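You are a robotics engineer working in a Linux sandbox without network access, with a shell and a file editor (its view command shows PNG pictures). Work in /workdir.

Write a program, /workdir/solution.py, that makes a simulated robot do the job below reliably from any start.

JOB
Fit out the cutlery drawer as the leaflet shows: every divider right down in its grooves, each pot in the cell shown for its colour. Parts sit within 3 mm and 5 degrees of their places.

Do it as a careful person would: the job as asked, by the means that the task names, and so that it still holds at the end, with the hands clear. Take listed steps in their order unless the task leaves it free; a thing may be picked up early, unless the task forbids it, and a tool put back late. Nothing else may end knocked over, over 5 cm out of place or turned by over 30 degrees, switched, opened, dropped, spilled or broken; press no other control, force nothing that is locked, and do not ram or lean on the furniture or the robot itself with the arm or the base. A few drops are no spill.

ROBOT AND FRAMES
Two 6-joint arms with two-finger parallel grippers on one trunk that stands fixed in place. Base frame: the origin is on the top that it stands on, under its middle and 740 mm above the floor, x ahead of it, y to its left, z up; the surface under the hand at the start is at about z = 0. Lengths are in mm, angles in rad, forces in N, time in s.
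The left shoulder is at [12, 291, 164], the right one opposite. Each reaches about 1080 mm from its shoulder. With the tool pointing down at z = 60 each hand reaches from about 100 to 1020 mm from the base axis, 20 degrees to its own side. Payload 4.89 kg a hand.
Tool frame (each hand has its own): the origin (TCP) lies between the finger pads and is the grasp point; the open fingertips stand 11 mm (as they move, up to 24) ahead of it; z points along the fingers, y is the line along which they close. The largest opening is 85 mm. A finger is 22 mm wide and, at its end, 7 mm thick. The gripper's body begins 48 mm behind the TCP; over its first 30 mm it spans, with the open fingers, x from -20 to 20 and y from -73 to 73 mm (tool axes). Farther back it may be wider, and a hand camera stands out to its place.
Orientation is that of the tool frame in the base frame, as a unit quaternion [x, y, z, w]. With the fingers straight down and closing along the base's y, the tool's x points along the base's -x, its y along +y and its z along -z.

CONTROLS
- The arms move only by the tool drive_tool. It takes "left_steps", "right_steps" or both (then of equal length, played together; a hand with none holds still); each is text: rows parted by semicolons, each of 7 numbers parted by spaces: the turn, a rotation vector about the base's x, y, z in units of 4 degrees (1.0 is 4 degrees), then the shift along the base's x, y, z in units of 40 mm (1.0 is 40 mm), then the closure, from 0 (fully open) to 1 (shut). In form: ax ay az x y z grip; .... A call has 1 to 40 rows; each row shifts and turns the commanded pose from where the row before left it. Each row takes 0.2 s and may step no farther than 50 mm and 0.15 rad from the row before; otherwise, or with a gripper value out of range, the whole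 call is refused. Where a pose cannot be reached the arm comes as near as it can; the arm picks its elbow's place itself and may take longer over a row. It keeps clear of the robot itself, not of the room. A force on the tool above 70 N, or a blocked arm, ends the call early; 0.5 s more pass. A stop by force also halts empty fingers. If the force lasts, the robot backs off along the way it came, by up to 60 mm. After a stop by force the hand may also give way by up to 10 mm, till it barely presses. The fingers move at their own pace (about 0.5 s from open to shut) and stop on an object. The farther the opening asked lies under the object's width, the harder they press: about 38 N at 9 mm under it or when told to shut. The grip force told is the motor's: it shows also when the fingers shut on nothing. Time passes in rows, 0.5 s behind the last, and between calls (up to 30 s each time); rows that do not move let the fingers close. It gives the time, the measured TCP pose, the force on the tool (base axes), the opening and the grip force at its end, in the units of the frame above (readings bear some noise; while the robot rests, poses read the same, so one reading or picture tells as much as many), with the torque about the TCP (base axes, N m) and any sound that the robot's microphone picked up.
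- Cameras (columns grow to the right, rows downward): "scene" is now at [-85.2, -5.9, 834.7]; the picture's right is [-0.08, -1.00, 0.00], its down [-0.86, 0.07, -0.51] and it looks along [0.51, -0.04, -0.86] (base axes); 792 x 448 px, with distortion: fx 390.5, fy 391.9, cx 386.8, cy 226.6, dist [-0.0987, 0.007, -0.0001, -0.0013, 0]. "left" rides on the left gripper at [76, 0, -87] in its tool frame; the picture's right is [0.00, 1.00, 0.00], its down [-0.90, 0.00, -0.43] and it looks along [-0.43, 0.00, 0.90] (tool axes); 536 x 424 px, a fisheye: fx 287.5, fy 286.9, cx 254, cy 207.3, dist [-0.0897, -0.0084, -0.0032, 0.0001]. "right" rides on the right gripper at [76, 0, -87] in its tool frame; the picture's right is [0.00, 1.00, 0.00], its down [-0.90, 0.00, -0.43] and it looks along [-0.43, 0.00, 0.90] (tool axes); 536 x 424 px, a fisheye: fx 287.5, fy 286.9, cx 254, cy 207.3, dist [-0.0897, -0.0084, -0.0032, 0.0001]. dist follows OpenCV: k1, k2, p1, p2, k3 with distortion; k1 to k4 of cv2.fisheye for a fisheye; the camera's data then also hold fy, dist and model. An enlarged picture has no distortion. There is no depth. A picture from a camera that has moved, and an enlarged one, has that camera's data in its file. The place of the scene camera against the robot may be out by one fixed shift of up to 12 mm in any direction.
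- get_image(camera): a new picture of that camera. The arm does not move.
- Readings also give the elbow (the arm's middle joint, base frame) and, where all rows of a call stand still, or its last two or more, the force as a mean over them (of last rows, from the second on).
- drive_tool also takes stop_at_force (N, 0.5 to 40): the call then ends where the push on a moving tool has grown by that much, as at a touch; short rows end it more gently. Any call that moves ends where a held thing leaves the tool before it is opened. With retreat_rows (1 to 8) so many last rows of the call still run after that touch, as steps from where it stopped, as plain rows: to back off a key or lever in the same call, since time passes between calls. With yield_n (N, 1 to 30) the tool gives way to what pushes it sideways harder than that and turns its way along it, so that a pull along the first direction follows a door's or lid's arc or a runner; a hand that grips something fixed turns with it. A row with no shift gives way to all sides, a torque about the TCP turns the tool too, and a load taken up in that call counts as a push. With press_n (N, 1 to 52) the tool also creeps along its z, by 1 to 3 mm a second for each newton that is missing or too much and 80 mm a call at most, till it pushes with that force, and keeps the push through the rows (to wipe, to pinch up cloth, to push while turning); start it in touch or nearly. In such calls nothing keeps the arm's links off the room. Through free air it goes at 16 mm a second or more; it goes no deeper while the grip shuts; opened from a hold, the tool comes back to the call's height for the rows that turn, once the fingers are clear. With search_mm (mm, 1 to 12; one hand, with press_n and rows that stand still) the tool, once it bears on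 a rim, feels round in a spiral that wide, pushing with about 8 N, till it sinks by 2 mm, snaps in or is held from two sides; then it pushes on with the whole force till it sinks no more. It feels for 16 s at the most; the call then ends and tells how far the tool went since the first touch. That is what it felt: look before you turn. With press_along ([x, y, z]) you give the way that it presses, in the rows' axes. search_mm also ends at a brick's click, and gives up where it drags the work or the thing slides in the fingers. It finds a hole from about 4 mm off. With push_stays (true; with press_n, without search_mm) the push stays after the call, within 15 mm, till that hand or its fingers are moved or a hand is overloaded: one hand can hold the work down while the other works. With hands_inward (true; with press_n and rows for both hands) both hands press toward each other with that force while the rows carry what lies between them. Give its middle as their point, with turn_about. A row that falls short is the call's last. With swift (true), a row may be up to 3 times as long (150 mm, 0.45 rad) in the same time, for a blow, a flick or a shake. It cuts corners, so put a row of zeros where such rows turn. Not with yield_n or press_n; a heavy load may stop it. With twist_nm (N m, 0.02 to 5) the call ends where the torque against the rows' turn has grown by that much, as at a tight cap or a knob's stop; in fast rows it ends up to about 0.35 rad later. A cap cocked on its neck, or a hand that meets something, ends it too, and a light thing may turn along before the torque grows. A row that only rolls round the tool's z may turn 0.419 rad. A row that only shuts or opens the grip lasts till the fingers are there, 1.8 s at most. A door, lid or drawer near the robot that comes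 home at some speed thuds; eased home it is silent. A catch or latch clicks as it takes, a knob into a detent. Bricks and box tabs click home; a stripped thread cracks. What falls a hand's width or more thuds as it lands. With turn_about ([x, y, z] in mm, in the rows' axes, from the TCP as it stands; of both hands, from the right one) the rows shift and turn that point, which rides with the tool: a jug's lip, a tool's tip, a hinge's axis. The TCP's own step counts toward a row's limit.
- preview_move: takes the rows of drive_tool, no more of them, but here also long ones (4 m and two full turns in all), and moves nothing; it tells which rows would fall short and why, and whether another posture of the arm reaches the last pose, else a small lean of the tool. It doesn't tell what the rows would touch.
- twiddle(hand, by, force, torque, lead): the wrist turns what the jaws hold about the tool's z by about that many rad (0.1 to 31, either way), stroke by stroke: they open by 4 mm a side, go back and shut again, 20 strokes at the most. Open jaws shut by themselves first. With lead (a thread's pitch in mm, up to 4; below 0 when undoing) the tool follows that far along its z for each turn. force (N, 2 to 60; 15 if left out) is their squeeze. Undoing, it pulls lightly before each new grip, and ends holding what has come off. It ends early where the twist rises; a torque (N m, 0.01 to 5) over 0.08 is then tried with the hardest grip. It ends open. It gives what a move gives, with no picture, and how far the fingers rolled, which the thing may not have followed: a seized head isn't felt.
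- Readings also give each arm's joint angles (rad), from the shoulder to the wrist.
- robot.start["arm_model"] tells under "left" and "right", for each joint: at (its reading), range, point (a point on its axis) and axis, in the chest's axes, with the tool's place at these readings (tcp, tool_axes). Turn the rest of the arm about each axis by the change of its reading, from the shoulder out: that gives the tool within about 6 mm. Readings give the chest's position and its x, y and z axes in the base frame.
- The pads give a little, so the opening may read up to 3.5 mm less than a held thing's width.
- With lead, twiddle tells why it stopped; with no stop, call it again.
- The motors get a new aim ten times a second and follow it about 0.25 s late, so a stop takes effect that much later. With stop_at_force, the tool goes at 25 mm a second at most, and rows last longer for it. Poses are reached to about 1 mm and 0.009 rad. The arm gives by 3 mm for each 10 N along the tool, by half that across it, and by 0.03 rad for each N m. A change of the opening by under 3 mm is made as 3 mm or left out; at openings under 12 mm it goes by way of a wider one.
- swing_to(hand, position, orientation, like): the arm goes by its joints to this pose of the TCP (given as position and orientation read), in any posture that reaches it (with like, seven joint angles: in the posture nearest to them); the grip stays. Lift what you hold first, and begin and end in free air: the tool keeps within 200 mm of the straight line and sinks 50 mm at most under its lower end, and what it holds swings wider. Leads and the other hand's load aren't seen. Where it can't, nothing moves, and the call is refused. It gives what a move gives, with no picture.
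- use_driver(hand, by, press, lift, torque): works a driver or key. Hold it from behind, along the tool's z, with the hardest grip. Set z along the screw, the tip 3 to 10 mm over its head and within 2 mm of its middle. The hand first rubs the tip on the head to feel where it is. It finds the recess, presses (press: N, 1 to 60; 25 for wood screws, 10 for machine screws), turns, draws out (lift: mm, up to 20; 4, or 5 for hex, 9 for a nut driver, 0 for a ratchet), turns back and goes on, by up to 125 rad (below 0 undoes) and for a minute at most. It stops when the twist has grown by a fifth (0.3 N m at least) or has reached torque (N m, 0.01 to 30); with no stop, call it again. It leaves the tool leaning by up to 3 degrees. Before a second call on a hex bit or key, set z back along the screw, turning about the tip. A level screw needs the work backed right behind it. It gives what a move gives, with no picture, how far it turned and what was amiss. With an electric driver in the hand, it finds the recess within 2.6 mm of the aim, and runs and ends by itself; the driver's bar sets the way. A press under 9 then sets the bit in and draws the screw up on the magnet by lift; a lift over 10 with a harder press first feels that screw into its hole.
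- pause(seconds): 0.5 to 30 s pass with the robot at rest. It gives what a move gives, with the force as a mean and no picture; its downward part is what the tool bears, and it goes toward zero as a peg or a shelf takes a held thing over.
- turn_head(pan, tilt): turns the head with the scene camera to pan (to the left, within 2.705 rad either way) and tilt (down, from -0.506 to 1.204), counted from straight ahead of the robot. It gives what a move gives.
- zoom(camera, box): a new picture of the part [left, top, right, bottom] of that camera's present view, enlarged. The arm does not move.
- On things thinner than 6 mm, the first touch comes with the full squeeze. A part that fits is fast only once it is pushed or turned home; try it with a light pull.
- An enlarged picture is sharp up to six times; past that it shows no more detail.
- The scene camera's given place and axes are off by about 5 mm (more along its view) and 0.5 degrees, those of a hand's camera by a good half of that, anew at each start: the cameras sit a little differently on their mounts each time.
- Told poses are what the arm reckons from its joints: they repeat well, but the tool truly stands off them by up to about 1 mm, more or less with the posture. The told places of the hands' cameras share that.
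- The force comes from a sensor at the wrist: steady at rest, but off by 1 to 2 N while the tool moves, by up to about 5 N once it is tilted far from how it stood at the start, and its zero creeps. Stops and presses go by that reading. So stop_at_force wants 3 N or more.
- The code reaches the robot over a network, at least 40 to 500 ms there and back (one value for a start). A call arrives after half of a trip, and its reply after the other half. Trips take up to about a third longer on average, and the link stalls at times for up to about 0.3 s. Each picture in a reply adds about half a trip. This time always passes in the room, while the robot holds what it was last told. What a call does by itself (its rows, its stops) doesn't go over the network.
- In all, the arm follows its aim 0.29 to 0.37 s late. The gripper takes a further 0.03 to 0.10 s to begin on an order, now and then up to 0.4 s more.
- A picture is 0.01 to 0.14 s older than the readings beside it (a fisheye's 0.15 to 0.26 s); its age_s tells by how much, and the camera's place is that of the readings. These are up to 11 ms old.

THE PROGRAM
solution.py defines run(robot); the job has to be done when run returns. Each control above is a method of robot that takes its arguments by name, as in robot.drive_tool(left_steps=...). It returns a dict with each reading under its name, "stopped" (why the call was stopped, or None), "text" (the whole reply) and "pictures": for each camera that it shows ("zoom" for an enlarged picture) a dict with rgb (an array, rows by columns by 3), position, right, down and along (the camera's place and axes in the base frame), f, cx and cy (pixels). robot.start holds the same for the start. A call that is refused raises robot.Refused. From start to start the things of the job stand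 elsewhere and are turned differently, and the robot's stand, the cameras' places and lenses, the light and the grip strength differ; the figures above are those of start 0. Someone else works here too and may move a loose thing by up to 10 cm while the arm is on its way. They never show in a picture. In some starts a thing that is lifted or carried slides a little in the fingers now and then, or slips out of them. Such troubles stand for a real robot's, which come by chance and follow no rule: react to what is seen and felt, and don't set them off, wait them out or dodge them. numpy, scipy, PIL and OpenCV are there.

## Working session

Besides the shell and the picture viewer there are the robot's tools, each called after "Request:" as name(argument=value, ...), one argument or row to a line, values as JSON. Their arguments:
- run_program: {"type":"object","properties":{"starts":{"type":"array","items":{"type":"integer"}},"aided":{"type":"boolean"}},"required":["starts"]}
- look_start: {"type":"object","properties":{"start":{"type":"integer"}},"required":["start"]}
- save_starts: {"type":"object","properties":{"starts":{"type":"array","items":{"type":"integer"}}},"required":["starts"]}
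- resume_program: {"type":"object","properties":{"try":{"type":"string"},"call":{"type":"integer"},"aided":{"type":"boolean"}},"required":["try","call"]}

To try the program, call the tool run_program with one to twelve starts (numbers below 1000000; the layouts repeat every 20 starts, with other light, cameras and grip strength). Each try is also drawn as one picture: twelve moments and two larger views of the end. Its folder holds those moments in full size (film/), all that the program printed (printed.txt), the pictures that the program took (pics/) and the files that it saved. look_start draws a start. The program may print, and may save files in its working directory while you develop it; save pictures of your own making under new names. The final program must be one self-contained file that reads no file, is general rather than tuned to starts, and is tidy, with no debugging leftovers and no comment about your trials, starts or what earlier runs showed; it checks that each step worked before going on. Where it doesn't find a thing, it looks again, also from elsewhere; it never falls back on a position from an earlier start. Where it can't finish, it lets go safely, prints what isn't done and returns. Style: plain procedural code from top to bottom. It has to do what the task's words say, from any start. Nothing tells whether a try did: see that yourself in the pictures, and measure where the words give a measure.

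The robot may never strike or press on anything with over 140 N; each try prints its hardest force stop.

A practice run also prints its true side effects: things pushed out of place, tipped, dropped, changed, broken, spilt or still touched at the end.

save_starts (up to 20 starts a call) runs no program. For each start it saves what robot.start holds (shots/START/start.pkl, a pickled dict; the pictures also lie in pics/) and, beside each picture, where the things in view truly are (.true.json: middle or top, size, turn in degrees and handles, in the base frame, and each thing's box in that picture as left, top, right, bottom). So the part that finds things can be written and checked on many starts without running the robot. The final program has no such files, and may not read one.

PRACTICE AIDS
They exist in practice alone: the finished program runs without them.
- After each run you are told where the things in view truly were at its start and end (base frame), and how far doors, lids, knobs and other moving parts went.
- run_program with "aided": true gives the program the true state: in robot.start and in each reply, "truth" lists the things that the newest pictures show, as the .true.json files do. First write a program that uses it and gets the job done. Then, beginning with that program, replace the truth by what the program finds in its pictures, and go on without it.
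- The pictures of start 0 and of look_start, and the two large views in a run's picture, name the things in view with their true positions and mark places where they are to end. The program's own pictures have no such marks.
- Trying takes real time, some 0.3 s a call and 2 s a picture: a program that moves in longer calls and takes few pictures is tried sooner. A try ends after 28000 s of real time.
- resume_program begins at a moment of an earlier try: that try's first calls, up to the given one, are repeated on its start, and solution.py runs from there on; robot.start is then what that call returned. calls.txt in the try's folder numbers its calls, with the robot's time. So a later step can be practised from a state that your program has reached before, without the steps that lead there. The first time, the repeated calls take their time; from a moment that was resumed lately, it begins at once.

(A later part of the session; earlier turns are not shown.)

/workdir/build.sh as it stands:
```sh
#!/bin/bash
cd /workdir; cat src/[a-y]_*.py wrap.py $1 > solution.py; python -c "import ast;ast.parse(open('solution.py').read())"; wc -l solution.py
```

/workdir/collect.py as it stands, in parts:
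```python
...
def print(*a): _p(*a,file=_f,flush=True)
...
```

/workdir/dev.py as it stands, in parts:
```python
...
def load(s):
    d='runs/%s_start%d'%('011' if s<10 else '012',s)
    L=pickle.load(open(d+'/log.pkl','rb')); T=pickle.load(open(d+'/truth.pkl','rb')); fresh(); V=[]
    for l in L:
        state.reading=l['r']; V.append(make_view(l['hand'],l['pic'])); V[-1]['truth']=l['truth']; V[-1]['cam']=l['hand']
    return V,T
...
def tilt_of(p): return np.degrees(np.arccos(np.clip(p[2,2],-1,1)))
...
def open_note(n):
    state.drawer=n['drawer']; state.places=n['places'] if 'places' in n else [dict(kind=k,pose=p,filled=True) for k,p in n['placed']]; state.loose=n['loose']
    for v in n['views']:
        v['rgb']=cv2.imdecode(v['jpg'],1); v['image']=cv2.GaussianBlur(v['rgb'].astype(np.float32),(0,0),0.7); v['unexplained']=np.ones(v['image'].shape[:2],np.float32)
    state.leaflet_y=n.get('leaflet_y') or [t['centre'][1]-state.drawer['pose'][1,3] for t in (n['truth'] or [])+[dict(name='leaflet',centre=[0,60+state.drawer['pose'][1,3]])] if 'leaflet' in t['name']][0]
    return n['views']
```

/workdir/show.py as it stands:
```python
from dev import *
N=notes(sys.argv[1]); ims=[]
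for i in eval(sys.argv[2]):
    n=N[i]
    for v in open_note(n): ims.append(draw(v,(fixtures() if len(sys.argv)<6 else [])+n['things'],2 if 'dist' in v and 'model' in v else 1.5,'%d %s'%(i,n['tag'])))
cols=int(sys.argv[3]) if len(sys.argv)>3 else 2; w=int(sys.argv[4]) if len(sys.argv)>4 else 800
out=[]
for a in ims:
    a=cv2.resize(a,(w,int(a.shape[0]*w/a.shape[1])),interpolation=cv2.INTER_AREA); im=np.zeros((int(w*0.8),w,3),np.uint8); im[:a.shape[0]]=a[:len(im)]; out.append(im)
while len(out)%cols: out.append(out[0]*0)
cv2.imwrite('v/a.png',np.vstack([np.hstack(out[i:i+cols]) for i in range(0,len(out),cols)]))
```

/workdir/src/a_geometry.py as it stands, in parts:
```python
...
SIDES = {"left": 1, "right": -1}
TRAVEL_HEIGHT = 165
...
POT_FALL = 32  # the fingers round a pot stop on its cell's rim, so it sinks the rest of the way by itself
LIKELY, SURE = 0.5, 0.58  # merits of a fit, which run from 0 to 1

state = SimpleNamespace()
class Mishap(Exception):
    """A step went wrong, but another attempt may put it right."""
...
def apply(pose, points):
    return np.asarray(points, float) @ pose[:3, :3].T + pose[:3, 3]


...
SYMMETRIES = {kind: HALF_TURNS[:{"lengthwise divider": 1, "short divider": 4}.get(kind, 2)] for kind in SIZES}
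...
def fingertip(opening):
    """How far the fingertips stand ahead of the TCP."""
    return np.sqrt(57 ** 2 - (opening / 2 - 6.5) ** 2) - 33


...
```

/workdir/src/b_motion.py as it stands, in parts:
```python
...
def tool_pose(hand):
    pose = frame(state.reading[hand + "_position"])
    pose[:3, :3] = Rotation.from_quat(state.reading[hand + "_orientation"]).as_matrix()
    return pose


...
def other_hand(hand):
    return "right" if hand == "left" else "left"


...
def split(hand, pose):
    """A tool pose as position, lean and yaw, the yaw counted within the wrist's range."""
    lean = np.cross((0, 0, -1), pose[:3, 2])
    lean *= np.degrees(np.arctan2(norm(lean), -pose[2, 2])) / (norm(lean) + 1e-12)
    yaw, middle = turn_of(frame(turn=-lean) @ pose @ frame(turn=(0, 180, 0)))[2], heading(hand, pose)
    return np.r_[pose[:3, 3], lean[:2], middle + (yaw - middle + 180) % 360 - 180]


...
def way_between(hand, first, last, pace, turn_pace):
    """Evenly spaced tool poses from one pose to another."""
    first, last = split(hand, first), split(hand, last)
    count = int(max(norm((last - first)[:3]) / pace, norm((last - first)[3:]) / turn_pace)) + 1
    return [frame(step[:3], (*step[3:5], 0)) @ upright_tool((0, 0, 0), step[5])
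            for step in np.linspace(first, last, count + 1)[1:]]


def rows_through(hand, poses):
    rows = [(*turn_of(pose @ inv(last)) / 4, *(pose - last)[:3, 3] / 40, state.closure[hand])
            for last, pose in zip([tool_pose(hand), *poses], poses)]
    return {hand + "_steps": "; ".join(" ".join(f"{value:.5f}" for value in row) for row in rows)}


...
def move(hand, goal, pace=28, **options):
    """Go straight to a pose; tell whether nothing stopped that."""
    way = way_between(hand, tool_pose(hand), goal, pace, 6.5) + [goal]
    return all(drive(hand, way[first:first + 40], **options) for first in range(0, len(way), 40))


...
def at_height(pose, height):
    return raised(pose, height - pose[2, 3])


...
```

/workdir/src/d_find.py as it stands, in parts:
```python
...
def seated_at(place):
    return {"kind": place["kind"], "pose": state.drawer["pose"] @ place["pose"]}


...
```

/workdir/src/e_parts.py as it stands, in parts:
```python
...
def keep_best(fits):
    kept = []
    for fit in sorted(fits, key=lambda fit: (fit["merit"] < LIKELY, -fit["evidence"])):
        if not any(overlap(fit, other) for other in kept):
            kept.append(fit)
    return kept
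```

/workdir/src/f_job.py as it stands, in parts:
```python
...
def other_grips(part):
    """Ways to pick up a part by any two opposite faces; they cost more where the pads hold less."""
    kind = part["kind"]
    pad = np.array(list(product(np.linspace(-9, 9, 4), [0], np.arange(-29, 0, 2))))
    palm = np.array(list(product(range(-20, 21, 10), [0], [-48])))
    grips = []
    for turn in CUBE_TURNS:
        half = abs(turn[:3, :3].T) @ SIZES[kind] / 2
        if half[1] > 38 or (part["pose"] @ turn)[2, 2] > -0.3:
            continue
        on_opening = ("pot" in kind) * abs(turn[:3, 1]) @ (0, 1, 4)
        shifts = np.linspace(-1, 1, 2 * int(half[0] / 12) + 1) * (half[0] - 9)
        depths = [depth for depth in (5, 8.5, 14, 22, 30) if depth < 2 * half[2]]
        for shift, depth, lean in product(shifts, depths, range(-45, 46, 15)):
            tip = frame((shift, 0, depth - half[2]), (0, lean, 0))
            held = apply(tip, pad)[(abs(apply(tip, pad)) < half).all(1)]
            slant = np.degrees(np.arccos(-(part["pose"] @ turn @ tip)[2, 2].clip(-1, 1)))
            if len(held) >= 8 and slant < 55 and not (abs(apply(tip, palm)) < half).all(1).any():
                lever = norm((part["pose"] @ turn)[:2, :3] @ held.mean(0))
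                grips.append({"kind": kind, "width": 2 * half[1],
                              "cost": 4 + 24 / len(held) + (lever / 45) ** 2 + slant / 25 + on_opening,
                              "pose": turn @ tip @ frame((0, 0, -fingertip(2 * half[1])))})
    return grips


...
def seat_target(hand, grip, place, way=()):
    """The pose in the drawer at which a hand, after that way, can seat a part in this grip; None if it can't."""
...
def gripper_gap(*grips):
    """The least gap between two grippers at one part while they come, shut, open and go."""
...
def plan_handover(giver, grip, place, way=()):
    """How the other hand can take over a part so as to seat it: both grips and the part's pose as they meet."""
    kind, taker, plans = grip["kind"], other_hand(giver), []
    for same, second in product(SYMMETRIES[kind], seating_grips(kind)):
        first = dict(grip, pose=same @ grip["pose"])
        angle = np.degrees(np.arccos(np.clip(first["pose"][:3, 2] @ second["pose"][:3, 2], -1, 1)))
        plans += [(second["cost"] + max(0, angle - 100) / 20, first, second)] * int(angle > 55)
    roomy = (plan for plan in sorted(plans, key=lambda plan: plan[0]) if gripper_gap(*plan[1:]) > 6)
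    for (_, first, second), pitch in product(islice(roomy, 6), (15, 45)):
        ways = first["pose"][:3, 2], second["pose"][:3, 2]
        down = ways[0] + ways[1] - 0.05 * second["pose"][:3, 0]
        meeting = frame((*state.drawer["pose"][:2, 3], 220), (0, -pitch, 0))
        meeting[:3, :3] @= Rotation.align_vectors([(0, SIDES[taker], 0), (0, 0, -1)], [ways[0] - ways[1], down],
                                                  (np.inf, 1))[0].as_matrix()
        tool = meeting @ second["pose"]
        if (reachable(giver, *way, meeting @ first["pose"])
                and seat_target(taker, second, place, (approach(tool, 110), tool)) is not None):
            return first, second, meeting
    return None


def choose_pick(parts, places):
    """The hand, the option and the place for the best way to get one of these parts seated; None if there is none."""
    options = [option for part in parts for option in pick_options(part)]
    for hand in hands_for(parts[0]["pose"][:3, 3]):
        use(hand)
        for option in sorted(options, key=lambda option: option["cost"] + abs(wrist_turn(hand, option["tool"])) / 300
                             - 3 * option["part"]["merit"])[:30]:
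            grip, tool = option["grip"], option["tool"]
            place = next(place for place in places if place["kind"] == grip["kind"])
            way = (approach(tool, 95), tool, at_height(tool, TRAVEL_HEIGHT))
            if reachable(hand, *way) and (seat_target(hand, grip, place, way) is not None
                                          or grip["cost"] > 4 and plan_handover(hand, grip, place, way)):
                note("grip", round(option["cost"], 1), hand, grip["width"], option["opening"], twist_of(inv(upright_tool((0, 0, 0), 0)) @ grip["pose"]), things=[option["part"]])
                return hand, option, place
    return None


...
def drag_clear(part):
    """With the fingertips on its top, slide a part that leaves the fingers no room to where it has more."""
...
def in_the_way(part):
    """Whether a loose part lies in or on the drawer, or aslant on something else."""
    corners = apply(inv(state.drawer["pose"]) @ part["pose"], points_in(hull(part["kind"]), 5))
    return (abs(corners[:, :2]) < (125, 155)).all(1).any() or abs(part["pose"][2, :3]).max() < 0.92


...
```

```bash
cd /workdir; export OMP_NUM_THREADS=1 OPENBLAS_NUM_THREADS=1; python - <<'E'
def sub(path, old, new):
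    s=open(path).read(); assert s.count(old)==1,(path,old,s.count(old)); open(path,'w').write(s.replace(old,new))
F='src/f_job.py'
sub(F,'"cost": 4 + 24 / len(held)','"cost": HANDOVER_COST + 24 / len(held)')
sub(F,'grip["cost"] > 4 and','grip["cost"] > HANDOVER_COST and')
sub('src/a_geometry.py','''LIKELY, SURE''','''HANDOVER_COST = 4  # the best grip costs 0
LIKELY, SURE''')
E
cat > t17.py <<'E'
from dev import *
import dev
from multiprocessing import Pool
cv2.setNumThreads(1)
S=pickle.load(open('fallen.pkl','rb')); F=pickle.load(open('fits.pkl','rb'))
def upright_way(f): return dict(f,pose=max((f['pose']@s for s in SYMMETRIES[f['kind']]),key=lambda p:round(p[2,2],3)))
class Fake:
    class Refused(Exception): pass
    def preview_move(s,**k): return {'text':''}
out=[]
def quiet(*a,**k): return True
dev.use=dev.set_opening=dev.travel=dev.move=dev.feel_to=quiet
dev.note=lambda tag,*a,**k: out.append((tag,*a)) if tag=='drag' else 0
def one(k):
    s,i,n=S[k]; V=open_note(n); kind=n['things'][0]['kind']; c=n['things'][0]['pose'][:3,3]; out.clear()
    state.robot=Fake(); state.failed=[]; state.held={}; state.closure=dict(left=0,right=0)
    state.reading={h+a:b for h in SIDES for a,b in (('_position',[560,650*SIDES[h],370]),('_orientation',[0,1,0,0]),('_width',85))}
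    T=[t for t in n['truth'] if t['name']==kind]
    fits=[upright_way(f) for f in F[k] if min([norm(t['centre']-f['pose'][:3,3]) for t in T]+[99])<8]
    if not fits: return
    part=min(fits,key=lambda f:norm(f['pose'][:2,3]-c[:2])-(100 if tilt_of(f['pose'])>10 else 0))
    state.loose=keep_best(fits+[l for l in n['loose'] if l['kind']!=kind and l.setdefault('evidence',0)==0 or 0]); t=time.process_time()
    places=[p for p in state.places if p['kind']==kind and not p['filled']]
    ch=choose_pick([part],places); txt=''
    if not ch: drag_clear(part); txt=str(out)
    else:
        hand,o,place=ch; g=o['grip']; txt='cost %.1f w %.0f/%.0f slant %.0f %s'%(o['cost'],g['width'],o['opening'],np.degrees(np.arccos(-o['tool'][2,2])),apply(g['pose'],(0,0,fingertip(g['width']))).round())
        if seat_target(hand,g,place) is None:
            a,b,m=plan_handover(hand,g,place); txt+=' HAND %s gap %.0f cost2 %.1f w %.0f A %s B %s'%(hand,gripper_gap(a,b),b['cost'],b['width'],split(hand,m@a['pose']).round(),split(other_hand(hand),m@b['pose']).round())
    print(k,kind[:5],'tilt %.0f %.0fs'%(tilt_of(part['pose']),time.process_time()-t),'way' if in_the_way(part) else '',txt,flush=True)
Pool(2).map(one,eval(sys.argv[1]),1)
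E
time python t17.py "range(38)" 2>&1 | sort -n
```

```text
0 lengt tilt 0 0s  cost 0.7 w 10/28 slant 0 [ 0.  0. -5.]
1 short tilt 1 0s  cost 0.7 w 10/28 slant 1 [ 0.  0. -5.]
2 white tilt 87 1s  cost 5.5 w 65/83 slant 3 [ 0. -5. -9.] HAND right gap 17 cost2 0.0 w 54 A [373. -37. 229.  45. -10.  95.] B [371.   4. 239. -45. -10.  -5.]
3 cross tilt 0 0s  cost 2.2 w 10/28 slant 0 [-30.   0.  -5.]
4 short tilt 7 0s  cost 1.7 w 10/28 slant 7 [0. 0. 3.]
5 green tilt 0 0s way cost 0.7 w 54/72 slant 0 [0. 0. 7.]
6 green tilt 0 0s way cost 1.2 w 65/83 slant 0 [0. 0. 7.]
7 lengt tilt 0 0s way cost 0.7 w 10/28 slant 0 [ 0.  0. -5.]
8 short tilt 57 0s way cost 2.5 w 10/28 slant 42 [ 0.  0. -5.]
9 white tilt 1 0s  cost 0.7 w 54/72 slant 1 [0. 0. 7.]
10 green tilt 5 0s  cost 0.7 w 54/72 slant 5 [0. 0. 7.]
11 short tilt 30 4s way cost 6.5 w 71/85 slant 15 [ 0.  3. -8.] HAND right gap 24 cost2 0.0 w 10 A [323. -22. 226.  68.  -5. -82.] B [323.   2. 227. -68.  -5.  -8.]
12 short tilt 87 1s  cost 6.9 w 71/85 slant 3 [0. 3. 0.] HAND right gap 16 cost2 0.0 w 10 A [322. -24. 229.  45. -10.  95.] B [321.  -2. 233. -45. -10.  -5.]
13 white tilt 91 1s  cost 5.3 w 65/83 slant 1 [-0. -5. -0.] HAND right gap 15 cost2 0.0 w 54 A [321. -32. 236.  45. -10.  95.] B [320.   4. 239. -45. -10.  -5.]
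14 lengt tilt 0 10s  [('drag', array([38.97, 22.5 ,  0.  ]), np.float64(6.58580137837356))]
15 short tilt 0 0s way cost 0.7 w 10/28 slant 0 [ 0.  0. -5.]
16 white tilt 90 1s way cost 5.1 w 65/83 slant 0 [-0.  3.  0.] HAND left gap 11 cost2 0.0 w 54 A [372.  94. 230. -46. -13.  83.] B [370.  65. 238.  46. -13. 187.]
17 green tilt 44 0s way cost 0.7 w 54/72 slant 44 [0. 0. 7.]
18 cross tilt 91 2s  cost 6.3 w 50/68 slant 1 [-12.   3.  -0.] HAND left gap 15 cost2 3.4 w 10 A [ 384.   49.  232.  -45.  -10. -170.] B [341.  15. 232.  45. -10.   5.]
19 short tilt 88 5s way [('drag', array([29.54,  5.21,  0.  ]), np.float64(9.130990688472039))]
20 green tilt 2 0s  cost 0.7 w 54/72 slant 2 [0. 0. 7.]
21 white tilt 131 4s way cost 7.2 w 54/72 slant 27 [0. 0. 3.] HAND right gap 22 cost2 0.5 w 65 A [368.  18. 226.  72. -22. 124.] B [368.  57. 226. -72. -22. 146.]
22 short tilt 65 34s way cost 10.3 w 50/68 slant 30 [-13.   0.   0.] HAND right gap 7 cost2 3.4 w 10 A [ 384. -134.  237.   47.  -10.   -9.] B [362. -91. 236. -47. -10. -20.]
23 short tilt 90 3s way cost 5.1 w 10/28 slant 0 [ 6.  0. -0.] HAND right gap 7 cost2 2.9 w 10 A [ 369. -135.  240.   45.  -12.   96.] B [367. -85. 249. -45. -12. -96.]
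24 white tilt 44 1s way cost 1.2 w 65/83 slant 44 [0. 0. 7.]
25 green tilt 88 1s  cost 5.4 w 65/83 slant 2 [  0.   3. -18.] HAND right gap 16 cost2 0.0 w 54 A [ 375. -138.  218.   45.  -10.   95.] B [370. -95. 239. -45. -10.  -5.]
26 short tilt 72 1s  cost 4.7 w 10/28 slant 44 [-10.   0.  -5.]
27 short tilt 89 5s way [('drag', array([14.77, -2.6 ,  0.  ]), np.float64(6.69950318525318))]
28 green tilt 45 1s way cost 1.2 w 65/83 slant 45 [0. 0. 7.]
29 green tilt 6 0s way cost 0.7 w 54/72 slant 6 [0. 0. 7.]
30 short tilt 45 0s way cost 0.7 w 10/28 slant 45 [ 0.  0. -5.]
31 short tilt 89 28s  cost 7.3 w 50/68 slant 2 [-26.   3.  -0.] HAND right gap 9 cost2 2.4 w 10 A [398. -33. 233.  45. -10. -10.] B [361.  -0. 233. -45. -10.  -5.]
32 white tilt 88 1s  cost 5.2 w 65/83 slant 2 [-0.  3. -9.] HAND right gap 12 cost2 0.0 w 54 A [374. -32. 224.  45. -10. -85.] B [371.   4. 239. -45. -10.  -5.]
33 green tilt 89 0s  cost 5.7 w 54/72 slant 49 [0. 0. 7.]
34 lengt tilt 89 3s way cost 8.6 w 50/60 slant 2 [34. -3.  0.] HAND left gap 7 cost2 5.5 w 10 A [406.  47. 228. -43. -11.   9.] B [359.   6. 252.  43. -11.  -9.]
35 short tilt 0 0s way cost 0.7 w 10/28 slant 0 [ 0.  0. -5.]
36 white tilt 22 1s  cost 3.5 w 65/83 slant 7 [ -0. -10.   7.]
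37 green tilt 1 0s  cost 0.7 w 54/72 slant 1 [0. 0. 7.]
real	1m0.153s
user	1m54.228s
sys	0m0.601s
```

```bash
cd /workdir; sed -i 's/meeting = frame((\*state.drawer\["pose"\]\[:2, 3\], 220), (0, -pitch, 0))/meeting = frame(state.drawer["pose"][:3, 3] + (50, 0, 200), (0, -pitch, 0))/' src/f_job.py; grep -n "meeting = frame" src/f_job.py
cat > x_drop2.py <<'E'


# ======== dev: drop parts on purpose ========
_rng = np.random.default_rng()
_drops = [0]
_take = take
def take(hand, option):
    _take(hand, option)
    grip = state.held[hand]; kind = grip["kind"]
    done = sum(p["filled"] for p in state.places)
    if _drops[0] == done + 1 or _rng.random() > {"lengthwise divider": 0.3, "cross divider": 0.6}.get(kind, 0.4):
        return
    _drops[0] = done + 1
    place = next(p for p in state.places if p["kind"] == kind and not p["filled"])
    move(hand, at_height(tool_pose(hand), TRAVEL_HEIGHT))
    yaw = split(hand, tool_pose(hand))[5]
    goals = [at_height(seated_at(place)["pose"] @ same @ grip["pose"], TRAVEL_HEIGHT) for same in SYMMETRIES[kind][:2]]
    goal = min(goals, key=lambda g: abs(split(hand, g)[5] - yaw))
    way = way_between(hand, tool_pose(hand), goal, 28, 6.5)[:37]
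    k = int(_rng.integers(0, max(1, len(way) - 1)))
    rows = rows_through(hand, way[:k + 3])[hand + "_steps"].split("; ")
    state.closure[hand] = float(1 - min(85, grip["width"] + 12) / 85)
    rows = rows[:k] + [r.rsplit(" ", 1)[0] + " %.3f" % state.closure[hand] for r in rows[k:]]
    del state.held[hand]
    state.reading = state.robot.drive_tool(**{hand + "_steps": "; ".join(rows)})
    state.astray = (way[min(k, len(way) - 1)] @ inv(grip["pose"]))[:3, 3]
    raise Mishap(f"DROPPED {kind} at {state.astray.round()}")
E
./build.sh x_drop2.py
```

```text
117:        meeting = frame(state.drawer["pose"][:3, 3] + (50, 0, 200), (0, -pitch, 0))
1545 solution.py
```

Request:
run_program(
  starts=[0,1,2,3],
  aided=true,
)

```text
start 0: the program ran to its end; ended at 1824 s after 795 calls; force stops 0; side effects: none; picture: runs/023_start0/film.png
truly, at the start (base frame, mm): lengthwise divider middle [370.0, 205.0, 37.0], turned -90.0 degrees; lengthwise divider middle [370.0, 250.0, 37.0], turned -90.0 degrees; lengthwise divider middle [370.0, 295.0, 37.0], turned -90.0 degrees; cross divider middle [370.0, 340.0, 37.0], turned 0.0 degrees; short divider middle [260.0, -265.0, 37.0], turned -90.0 degrees; short divider middle [305.0, -265.0, 37.0], turned -90.0 degrees; short divider middle [350.0, -265.0, 37.0], turned -90.0 degrees; green pot middle [417.0, -282.0, 39.0], turned 99.0 degrees; white pot middle [495.0, -265.0, 39.0], turned -90.0 degrees; green pot middle [468.0, -455.0, 33.0], turned -33.0 degrees; white pot middle [410.0, -365.0, 39.0], turned -90.0 degrees; cutlery drawer leaflet middle [654.0, 116.0, 133.0], turned -91.0 degrees; orange t-shirt middle [672.0, -433.0, 44.0], its own corners (two of the hem, then the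 upper outer ends) [[680.0, -527.0, 3.0], [654.0, -423.0, 2.0], [801.0, -514.0, 12.0], [613.0, -502.0, 1.0]], the middle of its top edge [704.0, -323.0, 5.0], 12% lying open; drawer box middle [366.0, -15.0, 52.0], turned -90.0 degrees; drawer parts board middle [370.0, -15.0, 13.0], turned -90.0 degrees
truly, at the end (base frame, mm): lengthwise divider middle [376.0, -15.0, 45.0], turned -90.0 degrees; lengthwise divider middle [375.0, -92.0, 45.0], turned -90.0 degrees; lengthwise divider middle [375.0, 63.0, 45.0], turned -90.0 degrees; cross divider middle [454.0, 75.0, 79.0], turned 81.0 degrees; short divider middle [260.0, -265.0, 37.0], turned -90.0 degrees; short divider middle [305.0, -265.0, 37.0], turned -90.0 degrees; short divider middle [350.0, -265.0, 37.0], turned -90.0 degrees; green pot middle [417.0, -282.0, 39.0], turned 99.0 degrees; white pot middle [495.0, -265.0, 39.0], turned -90.0 degrees; green pot middle [468.0, -455.0, 33.0], turned -33.0 degrees; white pot middle [410.0, -365.0, 39.0], turned -90.0 degrees; orange t-shirt middle [672.0, -433.0, 44.0], its own corners (two of the hem, then the upper outer ends) [[680.0, -527.0, 3.0], [654.0, -423.0, 2.0], [801.0, -514.0, 12.0], [613.0, -502.0, 1.0]], the middle of its top edge [704.0, -323.0, 5.0], 12% lying open
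Trying again: DROPPED cross divider at [416.  56. 146.].
Trying again: a cross divider could not be turned upright.
Trying again: a cross divider could not be turned upright.
Trying again: a cross divider could not be turned upright.
Trying again: a cross divider cannot be passed to the other hand.
Trying again: a cross divider cannot be passed to the other hand.
Trying again: a cross divider cannot be passed to the other hand.
Trying again: a cross divider cannot be passed to the other hand.
Not done: too many attempts failed in a row. Still to fit: cross divider, short divider, short divider, short divider, green pot, white pot, green pot, white pot.
end t=1824 calls 795 cpu 680 placed 3

start 1: the program ran to its end; ended at 1545 s after 735 calls; force stops 0; side effects: none; picture: runs/023_start1/film.png
truly, at the start (base frame, mm): lengthwise divider middle [370.0, 205.0, 37.0], turned -90.0 degrees; lengthwise divider middle [370.0, 250.0, 37.0], turned -90.0 degrees; lengthwise divider middle [370.0, 295.0, 37.0], turned -90.0 degrees; cross divider middle [370.0, 340.0, 37.0], turned 0.0 degrees; short divider middle [260.0, -265.0, 37.0], turned -90.0 degrees; short divider middle [305.0, -265.0, 37.0], turned -90.0 degrees; short divider middle [350.0, -265.0, 37.0], turned -90.0 degrees; green pot middle [410.0, -265.0, 39.0], turned -90.0 degrees; white pot middle [495.0, -265.0, 39.0], turned -90.0 degrees; green pot middle [514.0, -460.0, 27.0], turned 95.0 degrees; white pot middle [443.0, -339.0, 39.0], turned 178.0 degrees; cutlery drawer leaflet middle [700.0, 70.0, 133.0], turned -95.0 degrees; drawer box middle [366.0, -15.0, 52.0], turned -90.0 degrees; drawer parts board middle [370.0, -15.0, 13.0], turned -90.0 degrees;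 orange t-shirt middle [672.0, -434.0, 44.0], its own corners (two of the hem, then the upper outer ends) [[680.0, -527.0, 3.0], [654.0, -423.0, 2.0], [801.0, -514.0, 12.0], [613.0, -502.0, 1.0]], the middle of its top edge [704.0, -323.0, 5.0], 12% lying open
truly, at the end (base frame, mm): lengthwise divider middle [375.0, -93.0, 45.0], turned -90.0 degrees; lengthwise divider middle [375.0, -15.0, 45.0], turned -90.0 degrees; lengthwise divider middle [375.0, 62.0, 45.0], turned -90.0 degrees; cross divider middle [395.0, 228.0, 31.0], turned 14.0 degrees; short divider middle [260.0, -265.0, 37.0], turned -90.0 degrees; short divider middle [305.0, -265.0, 37.0], turned -90.0 degrees; short divider middle [350.0, -265.0, 37.0], turned -90.0 degrees; green pot middle [410.0, -265.0, 39.0], turned -90.0 degrees; white pot middle [495.0, -265.0, 39.0], turned -90.0 degrees; green pot middle [514.0, -460.0, 27.0], turned 95.0 degrees; white pot middle [443.0, -339.0, 39.0], turned 178.0 degrees; orange t-shirt middle [672.0, -434.0, 44.0], its own corners (two of the hem, then the upper outer ends) [[680.0, -527.0, 3.0], [654.0, -423.0, 2.0], [801.0, -514.0, 12.0], [613.0, -502.0, 1.0]], the middle of its top edge [704.0, -323.0, 5.0], 12% lying open
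Trying again: DROPPED cross divider at [391. 182. 146.].
Trying again: a cross divider could not be turned upright.
Trying again: a cross divider could not be turned upright.
Trying again: a cross divider could not be turned upright.
Trying again: a cross divider could not be turned upright.
Trying again: a cross divider could not be turned upright.
Trying again: a cross divider could not be turned upright.
Trying again: a cross divider could not be turned upright.
Not done: too many attempts failed in a row. Still to fit: cross divider, short divider, short divider, short divider, green pot, white pot, green pot, white pot.
end t=1545 calls 735 cpu 362 placed 3

start 2: the program ran to its end; ended at 2103 s after 647 calls; force stops 0; side effects: none; picture: runs/023_start2/film.png
truly, at the start (base frame, mm): lengthwise divider middle [370.0, 305.0, 37.0], turned -90.0 degrees; lengthwise divider middle [370.0, 350.0, 37.0], turned -90.0 degrees; lengthwise divider middle [370.0, 395.0, 37.0], turned -90.0 degrees; cross divider middle [370.0, 440.0, 37.0], turned 0.0 degrees; short divider middle [260.0, -165.0, 37.0], turned -90.0 degrees; short divider middle [305.0, -165.0, 37.0], turned -90.0 degrees; short divider middle [350.0, -165.0, 37.0], turned -90.0 degrees; green pot middle [410.0, -165.0, 39.0], turned -90.0 degrees; white pot middle [545.0, -188.0, 35.0], turned 0.0 degrees; green pot middle [440.0, -359.0, 27.0], turned -120.0 degrees; white pot middle [410.0, -265.0, 39.0], turned -90.0 degrees; cutlery drawer leaflet middle [654.0, 188.0, 133.0], turned -92.0 degrees; drawer box middle [366.0, 85.0, 52.0], turned -90.0 degrees; orange t-shirt middle [672.0, -334.0, 44.0], its own corners (two of the hem, then the upper outer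 ends) [[680.0, -427.0, 3.0], [654.0, -323.0, 2.0], [801.0, -414.0, 12.0], [613.0, -402.0, 1.0]], the middle of its top edge [704.0, -223.0, 5.0], 12% lying open; drawer parts board middle [370.0, 85.0, 13.0], turned -90.0 degrees
truly, at the end (base frame, mm): lengthwise divider middle [375.0, 7.0, 45.0], turned -90.0 degrees; lengthwise divider middle [375.0, 85.0, 45.0], turned -90.0 degrees; lengthwise divider middle [372.0, 412.0, 35.0], turned -90.0 degrees; cross divider middle [370.0, 442.0, 37.0], turned 0.0 degrees; short divider middle [260.0, -165.0, 37.0], turned -90.0 degrees; short divider middle [305.0, -165.0, 37.0], turned -90.0 degrees; short divider middle [350.0, -165.0, 37.0], turned -90.0 degrees; green pot middle [410.0, -165.0, 39.0], turned -90.0 degrees; white pot middle [546.0, -188.0, 35.0], turned 0.0 degrees; green pot middle [440.0, -359.0, 27.0], turned -120.0 degrees; white pot middle [410.0, -265.0, 39.0], turned -90.0 degrees
Trying again: DROPPED lengthwise divider at [371. 368. 146.].
Trying again: the fingers met something beside a lengthwise divider.
Trying again: the fingers met something beside a lengthwise divider.
Trying again: the fingers met something beside a lengthwise divider.
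Trying again: the fingers met something beside a lengthwise divider.
Trying again: the fingers met something beside a lengthwise divider.
Trying again: the fingers met something beside a lengthwise divider.
Trying again: a lengthwise divider left the fingers no room.
Trying again: a lengthwise divider left the fingers no room.
Not done: too many attempts failed in a row. Still to fit: lengthwise divider, cross divider, short divider, short divider, short divider, green pot, white pot, green pot, white pot.
end t=2103 calls 647 cpu 1320 placed 2

start 3: the program ran to its end; ended at 1112 s after 558 calls; force stops 0; side effects: none; picture: runs/023_start3/film.png
truly, at the start (base frame, mm): lengthwise divider middle [320.0, 205.0, 37.0], turned -90.0 degrees; lengthwise divider middle [320.0, 250.0, 37.0], turned -90.0 degrees; lengthwise divider middle [320.0, 295.0, 37.0], turned -90.0 degrees; cross divider middle [320.0, 340.0, 37.0], turned 0.0 degrees; short divider middle [210.0, -265.0, 37.0], turned -90.0 degrees; short divider middle [255.0, -265.0, 37.0], turned -90.0 degrees; short divider middle [300.0, -265.0, 37.0], turned -90.0 degrees; green pot middle [360.0, -265.0, 39.0], turned -90.0 degrees; white pot middle [445.0, -265.0, 39.0], turned -90.0 degrees; green pot middle [478.0, -361.0, 39.0], turned 177.0 degrees; white pot middle [389.0, -455.0, 27.0], turned -73.0 degrees; orange t-shirt middle [622.0, -433.0, 44.0], its own corners (two of the hem, then the upper outer ends) [[630.0, -527.0, 3.0], [604.0, -423.0, 2.0], [751.0, -514.0, 12.0], [563.0, -502.0, 1.0]], the middle of its top edge [654.0, -323.0, 5.0], 12% lying open; cutlery drawer leaflet middle [641.0, 64.0, 133.0], turned -93.0 degrees; drawer box middle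 [316.0, -15.0, 52.0], turned -90.0 degrees; drawer parts board middle [320.0, -15.0, 13.0], turned -90.0 degrees
truly, at the end (base frame, mm): lengthwise divider middle [325.0, -15.0, 45.0], turned -90.0 degrees; lengthwise divider middle [325.0, -93.0, 45.0], turned -90.0 degrees; lengthwise divider middle [325.0, 62.0, 45.0], turned -90.0 degrees; cross divider middle [383.0, -15.0, 45.0], turned -90.0 degrees; short divider middle [285.0, -131.0, 45.0], turned -90.0 degrees; short divider middle [285.0, 102.0, 45.0], turned -90.0 degrees; short divider middle [285.0, -53.0, 45.0], turned -90.0 degrees; green pot middle [417.0, 102.0, 47.0], turned -90.0 degrees; white pot middle [416.0, 23.0, 47.0], turned -90.0 degrees; green pot middle [416.0, -53.0, 47.0], turned 92.0 degrees; white pot middle [417.0, -132.0, 47.0], turned -89.0 degrees; orange t-shirt middle [622.0, -433.0, 44.0], its own corners (two of the hem, then the upper outer ends) [[630.0, -527.0, 3.0], [604.0, -423.0, 2.0], [751.0, -514.0, 12.0], [563.0, -502.0, 1.0]], the middle of its top edge [654.0, -323.0, 5.0], 12% lying open
Trying again: DROPPED lengthwise divider at [322. 191. 146.].
Trying again: DROPPED short divider at [ 257. -231.  146.].
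Trying again: DROPPED green pot at [421. -76. 138.].
Trying again: DROPPED green pot at [423. -56. 143.].
The drawer is fitted out.
end t=1112 calls 558 cpu 285 placed 11
```

```bash
cd /workdir; for s in 0 1; do echo == $s; awk '/mishap/{f=1} f' runs/023_start$s/log.txt | cut -c1-230 | head -32; done
```

```text
== 0
[30] mishap t=303 call 167 cpu 54: DROPPED cross divider at [416.  56. 146.]
[31] survey t=331 call 180 cpu 87: [415.97  56.17 146.07] True
      cross  [451.   74.4  78.6] yaw -100.9 tilt 90.7 support 0.81 merit 0.81 err [-0.   0.4 -0.4] true yaw 79.0 tilt 90
      cross  [517.   65.6  46. ] yaw 89.9 tilt 167.2 support 0.68 merit 0.68 err [ 66.   -8.4 -33. ] true yaw 79.0 tilt 90
      cross  [534.7  77.7  37.5] yaw 89.8 tilt 0.1 support 0.52 merit 0.52 err [ 83.7   3.7 -41.5] true yaw 79.0 tilt 90
      cross  [470.3  70.9 101.2] yaw 77.5 tilt 32.9 support 0.32 merit 0.32 err [19.3 -3.1 22.2] true yaw 79.0 tilt 90
[32] grip t=331 call 186 cpu 89: 6.3 left 50.0 68.0 [ -12.04  -17.41   -0.     -0.   -127.28 -127.28]
      cross  [451.   74.4  78.6] yaw -100.9 tilt 90.7 support 0.81 merit 0.81 err [-0.   0.4 -0.4] true yaw 79.0 tilt 90
[33] close look t=365 call 189 cpu 89: 0.9020695941028545 [-0.69  0.35 -0.17  0.04 -0.01 -0.1 ]
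      cross  [451.   75.1  78.2] yaw -100.8 tilt 90.7 support 0.82 err [-0.   1.1 -0.8] true yaw 79.0 tilt 90
[34] meeting t=389 call 205 cpu 90: [  -0.      1.16   -0.56    0.31    0.71 -179.88] [ 12.04 -17.41   0.   -90.    -0.    -0.  ] [-36.21   0.    18.16 178.46  -0.    23.49]
      cross  [425.7 -15.5 218.9] yaw -11.2 tilt 52.1 support 0.83 err [ 0.7 -0.5 -0.1] true yaw -11.0 tilt 52
[35] meeting t=404 call 216 cpu 92: [  0.49  -0.5   -0.02   0.29   0.57 179.94] [ -12.34   18.88    0.66   -0.37 -127.87  126.53] [  36.21    0.     18.16   -0.   -165.     -0.  ]
      cross  [425.8 -15.5 219.8] yaw 168.7 tilt 51.9 support 0.82 err [ 0.8 -0.5 -0.2] true yaw -11.0 tilt 52
[36] meeting t=419 call 229 cpu 93: [   0.25   -0.35   -0.02   -0.22    0.82 -179.73] [ 12.59 -18.71   0.78 -90.81   0.23  -0.12] [-36.21   0.    18.16 178.46  -0.    23.49]
      cross  [425.  -14.8 220.1] yaw -11.3 tilt 51.9 support 0.82 err [1.  0.2 0.1] true yaw -11.0 tilt 53
[37] meeting t=434 call 240 cpu 94: [ -0.16   0.36   0.45   0.47  -0.06 179.95] [ -12.38   18.59    0.77   -0.18 -128.47  125.95] [  36.21    0.     18.16   -0.   -165.     -0.  ]
      cross  [424.9 -15.1 220.5] yaw 168.7 tilt 52.0 support 0.83 err [ 0.9 -0.1 -0.5] true yaw -11.0 tilt 52
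[38] mishap t=442 call 243 cpu 94: a cross divider could not be turned upright
[39] survey t=483 call 262 cpu 129: [365.22 269.91  20.  ] False
      cross  [450.9  76.   66.2] yaw -99.6 tilt 133.1 support 0.50 merit 0.50 err [ -0.1   1.  -12.8] true yaw 80.0 tilt 90
      cross  [441.3  77.8  61. ] yaw -99.2 tilt 135.9 support 0.44 merit 0.44 err [ -9.7   2.8 -18. ] true yaw 80.0 tilt 90
      cross  [533.8 142.7  37.1] yaw 90.0 tilt 0.1 support 0.39 merit 0.36 err [ 82.8  67.7 -41.9] true yaw 80.0 tilt 90
      cross  [376.5 389.9  36.9] yaw 0.1 tilt 0.2 support 0.33 merit 0.33 err [-74.5 314.9 -42.1] true yaw 80.0 tilt 90
[40] survey t=539 call 275 cpu 161: [455.21 384.92  20.  ] False
      cross  [538.2 146.3  26.6] yaw -91.4 tilt 32.7 support 0.58 merit 0.58 err [ 87.2  71.3 -52.4] true yaw 80.0 tilt 90
      cross  [380.8 389.7  36.4] yaw 0.1 tilt 0.0 support 0.40 merit 0.40 err [-70.2 314.7 -42.6] true yaw 80.0 tilt 90
      cross  [381.3 359.2  11.9] yaw -180.0 tilt 77.7 support 0.36 merit 0.36 err [-69.7 284.2 -67.1] true yaw 80.0 tilt 90
[41] survey t=596 call 288 cpu 196: [375.25 -15.09  20.  ] False
      cross  [451.5  75.1  78.4] yaw -100.4 tilt 90.6 support 0.81 merit 0.81 err [ 0.5  0.1 -0.6] true yaw 80.0 tilt 90
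      cross  [495.7  72.8  65.5] yaw 79.5 tilt 144.2 support 0.44 merit 0.37 err [ 44.7  -2.2 -13.5] true yaw 80.0 tilt 90
      cross  [486.4  68.7  59.6] yaw 79.5 tilt 144.8 support 0.44 merit 0.44 err [ 35.4  -6.3 -19.4] true yaw 80.0 tilt 90
== 1
[38] mishap t=356 call 181 cpu 58: DROPPED cross divider at [391. 182. 146.]
[39] survey t=387 call 194 cpu 95: [390.83 181.59 146.03] True
      cross  [398.7 227.2  30.7] yaw -164.7 tilt 90.7 support 0.75 merit 0.75 err [ 0.7  0.2 -0.3] true yaw 15.0 tilt 90
      cross  [395.  189.5  57.2] yaw 15.1 tilt 12.2 support 0.40 merit 0.40 err [ -3.  -37.5  26.2] true yaw 15.0 tilt 90
      cross  [396.4 231.5  52.4] yaw -164.7 tilt 40.8 support 0.38 merit 0.38 err [-1.6  4.5 21.4] true yaw 15.0 tilt 90
      cross  [390.3 257.6  37.2] yaw 15.0 tilt 0.5 support 0.36 merit 0.36 err [-7.7 30.6  6.2] true yaw 15.0 tilt 90
[40] grip t=387 call 200 cpu 96: 6.3 left 50.0 68.0 [  12.04  -17.41   -0.     -0.   -127.28 -127.28]
      cross  [398.7 227.2  30.7] yaw -164.7 tilt 90.7 support 0.75 merit 0.75 err [ 0.7  0.2 -0.3] true yaw 15.0 tilt 90
[41] close look t=426 call 204 cpu 96: 0.8932724498212338 [ 0.67  0.09 -0.02  0.04 -0.01  0.35]
      cross  [398.1 227.   30.7] yaw -164.7 tilt 90.6 support 0.79 err [ 0.1  0.  -0.3] true yaw 15.0 tilt 90
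[42] meeting t=450 call 219 cpu 98: [ -0.82   0.62  -0.61   0.24  -1.74 179.04] [-12.04 -17.41   0.   -90.    -0.    -0.  ] [  36.21   -0.     18.16 -178.46    0.     23.49]
      cross  [426.3 -15.1 219.2] yaw 9.8 tilt 42.5 support 0.77 err [ 1.3 -0.1 -0.8] true yaw 10.0 tilt 43
[43] meeting t=468 call 229 cpu 99: [  -0.15   -1.18    0.43   -0.04   -1.52 -179.89] [  11.46   18.01    0.86   -0.83  127.97 -125.81] [-36.21   0.    18.16   0.   165.     0.  ]
      cross  [425.5 -16.4 219.5] yaw -169.8 tilt 42.2 support 0.79 err [ 1.5 -0.4 -0.5] true yaw 10.0 tilt 44
[44] meeting t=485 call 241 cpu 100: [  -0.49   -0.5    -0.46   -0.17   -0.42 -179.96] [-11.14 -18.45   1.15 -91.94  -0.67   0.5 ] [  36.21   -0.     18.16 -178.46    0.     23.49]
      cross  [425.8 -14.5 220. ] yaw 10.2 tilt 43.0 support 0.79 err [ 0.8 -0.5 -1. ] true yaw 10.0 tilt 44
[45] meeting t=502 call 251 cpu 101: [  -0.66   -0.38   -0.37    0.2     0.35 -179.94] [  10.96   18.38    0.93   -0.82  128.92 -125.1 ] [-36.21   0.    18.16   0.   165.     0.  ]
      cross  [424.9 -15.4 219.4] yaw -169.8 tilt 43.0 support 0.79 err [ 0.9 -0.4 -0.6] true yaw 10.0 tilt 44
[46] mishap t=511 call 254 cpu 101: a cross divider could not be turned upright
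[47] survey t=557 call 273 cpu 139: [366.08 269.79  20.  ] False
      cross  [399.3 227.   30.5] yaw -164.9 tilt 91.1 support 0.72 merit 0.72 err [ 1.3  1.  -0.5] true yaw 15.0 tilt 90
      cross  [384.6 189.4  59.1] yaw 15.0 tilt 4.9 support 0.48 merit 0.48 err [-13.4 -36.6  28.1] true yaw 15.0 tilt 90
      cross  [369.2 195.7  59.3] yaw 15.1 tilt 5.2 support 0.39 merit 0.39 err [-28.8 -30.3  28.3] true yaw 15.0 tilt 90
      cross  [371.3 390.   36.6] yaw 0.0 tilt 0.2 support 0.33 merit 0.33 err [-26.7 164.    5.6] true yaw 15.0 tilt 90
      cross  [392.6 261.6  37.5] yaw 15.5 tilt 0.3 support 0.28 merit 0.28 err [-5.4 35.6  6.5] true yaw 15.0 tilt 90
      cross  [392.9 250.1  36.2] yaw 15.0 tilt 0.0 support 0.25 merit 0.25 err [-5.1 24.1  5.2] true yaw 15.0 tilt 90
[48] grip t=557 call 279 cpu 141: 6.3 left 50.0 68.0 [  12.04  -17.41   -0.     -0.   -127.28 -127.28]
      cross  [399.3 227.   30.5] yaw -164.9 tilt 91.1 support 0.72 merit 0.72 err [ 1.3  1.  -0.5] true yaw 15.0 tilt 90
[49] close look t=596 call 283 cpu 141: 0.8933165845771629 [ 0.69  0.07 -0.02  0.06 -0.04  0.29]
      cross  [398.6 226.8  30.4] yaw -164.9 tilt 91.1 support 0.80 err [ 0.6  0.8 -0.6] true yaw 15.0 tilt 90
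[50] meeting t=621 call 298 cpu 142: [ -0.37  -1.89  -0.91   0.19  -1.88 179.25] [-12.04 -17.41   0.   -90.    -0.    -0.  ] [  36.21   -0.     18.16 -178.46    0.     23.49]
      cross  [425.5 -13.2 220.7] yaw 9.9 tilt 42.4 support 0.77 err [ 0.5 -0.2 -0.3] true yaw 10.0 tilt 42
```

```bash
cd /workdir; awk '/mishap/{f=1} f' runs/023_start2/log.txt | grep -v "merit 0.[0-4]" | cut -c1-200 | head -40
```

```text
[14] mishap t=182 call 88 cpu 45: DROPPED lengthwise divider at [371. 368. 146.]
[15] survey t=226 call 101 cpu 105: [371.01 368.49 146.2 ] True
      length [372.  412.7  34.5] yaw 0.3 tilt 70.3 support 0.75 merit 0.75 err [-0.   0.7 -0.5] true yaw -90.0 tilt 71
      length [370.5 350.1  36.7] yaw 0.3 tilt 0.5 support 0.70 merit 0.70 err [ 0.5  0.1 -0.3] true yaw -90.0 tilt 0
[16] grip t=226 call 103 cpu 108: 0.7 left 10 28 [  0.     0.   -18.98   0.     0.     0.  ]
      length [370.5 350.1  36.7] yaw 0.3 tilt 0.5 support 0.70 merit 0.70 err [ 0.5  0.1 -0.3] true yaw -90.0 tilt 0
[17] close look t=262 call 107 cpu 108: 0.91795022466353 [ 0.62  0.3   0.01 -0.05  0.1  -0.08]
      length [371.2 350.4  36.7] yaw 0.2 tilt 0.4 support 0.86 err [ 1.2  0.4 -0.3] true yaw -90.0 tilt 0
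[18] drawer seen t=285 call 121 cpu 109: [0.8, 0.75, 0.79] [ 0.08 -0.26 -0.09 -0.04 -0.01  0.01] [-0.25 -0.15  0.11 -0.02  0.01  0.  ] [-0.29  0.8   1.06 -0.06  0.03 -0.15]
[19] held t=285 call 121 cpu 110: [0.79, 0.82, 0.69] [-0.28  0.27  1.35  0.    0.1   0.07]
      length [374.6  85.6 124.1] yaw 0.3 tilt 0.5 support 0.77 err [0.6 0.6 0.1] true yaw -90.0 tilt 0
[20] settled t=296 call 128 cpu 110: [ 0.06 -0.03  0.61 -0.23 -0.06 -0.06]
[21] lowered t=300 call 129 cpu 110: 0.1 [-0.64 -0.14  0.   -0.12 -0.06  0.06] [0.2, -0.4, -0.1] [0.04, 0.02, 0.0]
[22] seated t=305 call 136 cpu 112: 0.85 0.85 0.92 lengthwise divider [ 0.07 -0.02 -0.28  0.    0.22 -0.04]
[23] inspect t=305 call 136 cpu 112: [ 0.07 -0.02 -0.28  0.    0.22 -0.04]
      length [375.4  84.7  44.7] yaw 0.2 tilt 0.2 support 0.85 err [ 0.4 -0.3 -0.3] true yaw -90.0 tilt 0
[24] grip t=338 call 235 cpu 127: 7.1 right 50.000000000000036 68.00000000000003 [-16.86 -16.7    0.   -89.44  11.77 -11.77]
      length [372.  412.7  34.5] yaw 0.3 tilt 70.3 support 0.75 merit 0.75 err [-0.   0.7 -0.5] true yaw -90.0 tilt 71
[25] close look t=354 call 239 cpu 127: 0.9466898387589421 [-0.24 -0.2  -0.44 -0.03  0.11 -0.1 ]
      length [371.7 412.2  34.5] yaw 0.2 tilt 70.4 support 0.86 err [-0.3  0.2 -0.5] true yaw -90.0 tilt 71
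[26] mishap t=361 call 243 cpu 127: the fingers met something beside a lengthwise divider
[27] survey t=417 call 259 cpu 188: [371.98 412.71  34.49] True
      length [371.9 412.8  34.2] yaw 0.2 tilt 69.4 support 0.68 merit 0.61 err [-0.1  0.8 -0.8] true yaw -90.0 tilt 71
      length [357.  445.6  36.6] yaw 0.3 tilt 0.3 support 0.51 merit 0.51 err [-15.   33.6   1.6] true yaw -90.0 tilt 71
[28] grip t=417 call 272 cpu 193: 7.3 left 50.000000000000036 68.00000000000003 [-22.9  -17.41   0.   -90.    -0.     0.  ]
      length [371.9 412.8  34.2] yaw 0.2 tilt 69.4 support 0.68 merit 0.61 err [-0.1  0.8 -0.8] true yaw -90.0 tilt 71
[29] close look t=459 call 276 cpu 193: 0.8336827836575962 [ 0.86 -0.    0.17 -0.1   0.03  0.14]
      length [372.8 413.   34.2] yaw 0.2 tilt 69.5 support 0.87 err [ 0.8  1.  -0.8] true yaw -90.0 tilt 71
[30] mishap t=467 call 280 cpu 193: the fingers met something beside a lengthwise divider
[31] survey t=512 call 294 cpu 254: [371.89 412.82  34.19] True
      length [371.9 413.   34.5] yaw 0.3 tilt 68.6 support 0.67 merit 0.53 err [-0.1  1.  -0.5] true yaw -90.0 tilt 71
      length [375.6 445.7  37. ] yaw -179.7 tilt 0.5 support 0.50 merit 0.50 err [ 3.6 33.7  2. ] true yaw -90.0 tilt 71
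[32] survey t=586 call 307 cpu 313: [364.1  369.64  20.  ] False
      length [371.8 412.9  33.9] yaw 0.3 tilt 70.2 support 0.73 merit 0.59 err [-0.2  0.9 -1.1] true yaw -90.0 tilt 71
[33] grip t=586 call 318 cpu 318: 7.2 left 50.000000000000036 68.00000000000003 [ 22.9  -17.41  -0.   -90.    -0.     0.  ]
      length [371.8 412.9  33.9] yaw 0.3 tilt 70.2 support 0.73 merit 0.59 err [-0.2  0.9 -1.1] true yaw -90.0 tilt 71
[34] close look t=627 call 322 cpu 318: 0.851335648371249 [ 0.32 -0.37  0.34 -0.01  0.07 -0.24]
      length [372.1 413.1  34.4] yaw 0.1 tilt 70.2 support 0.84 err [ 0.1  1.1 -0.6] true yaw -90.0 tilt 71
[35] mishap t=635 call 326 cpu 318: the fingers met something beside a lengthwise divider
[36] survey t=679 call 340 cpu 380: [371.78 412.87  33.89] True
```

```bash
cd /workdir; sed -n '136,146p' runs/023_start2/calls.txt | cut -c1-260; sed -n '225,236p' runs/023_start2/calls.txt | cut -c1-160; python show.py 023_start2 "[15]" 2 760
```

```text
136 305.5 s get_image
137 309.3 s drive_tool
138 310.6 s drive_tool
139 314.7 s drive_tool
140 314.8 s preview_move
141 315.4 s preview_move
142 316.1 s preview_move
143 316.7 s preview_move
144 317.4 s preview_move
145 318.1 s preview_move
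146 318.7 s preview_move
225 337.9 s drive_tool
226 337.9 s preview_move
227 338.6 s preview_move
228 339.3 s preview_move
229 339.3 s preview_move
230 340.0 s preview_move
231 340.7 s preview_move
232 341.3 s preview_move
233 342.0 s preview_move
234 342.5 s preview_move
235 342.6 s preview_move
236 351.1 s drive_tool
```

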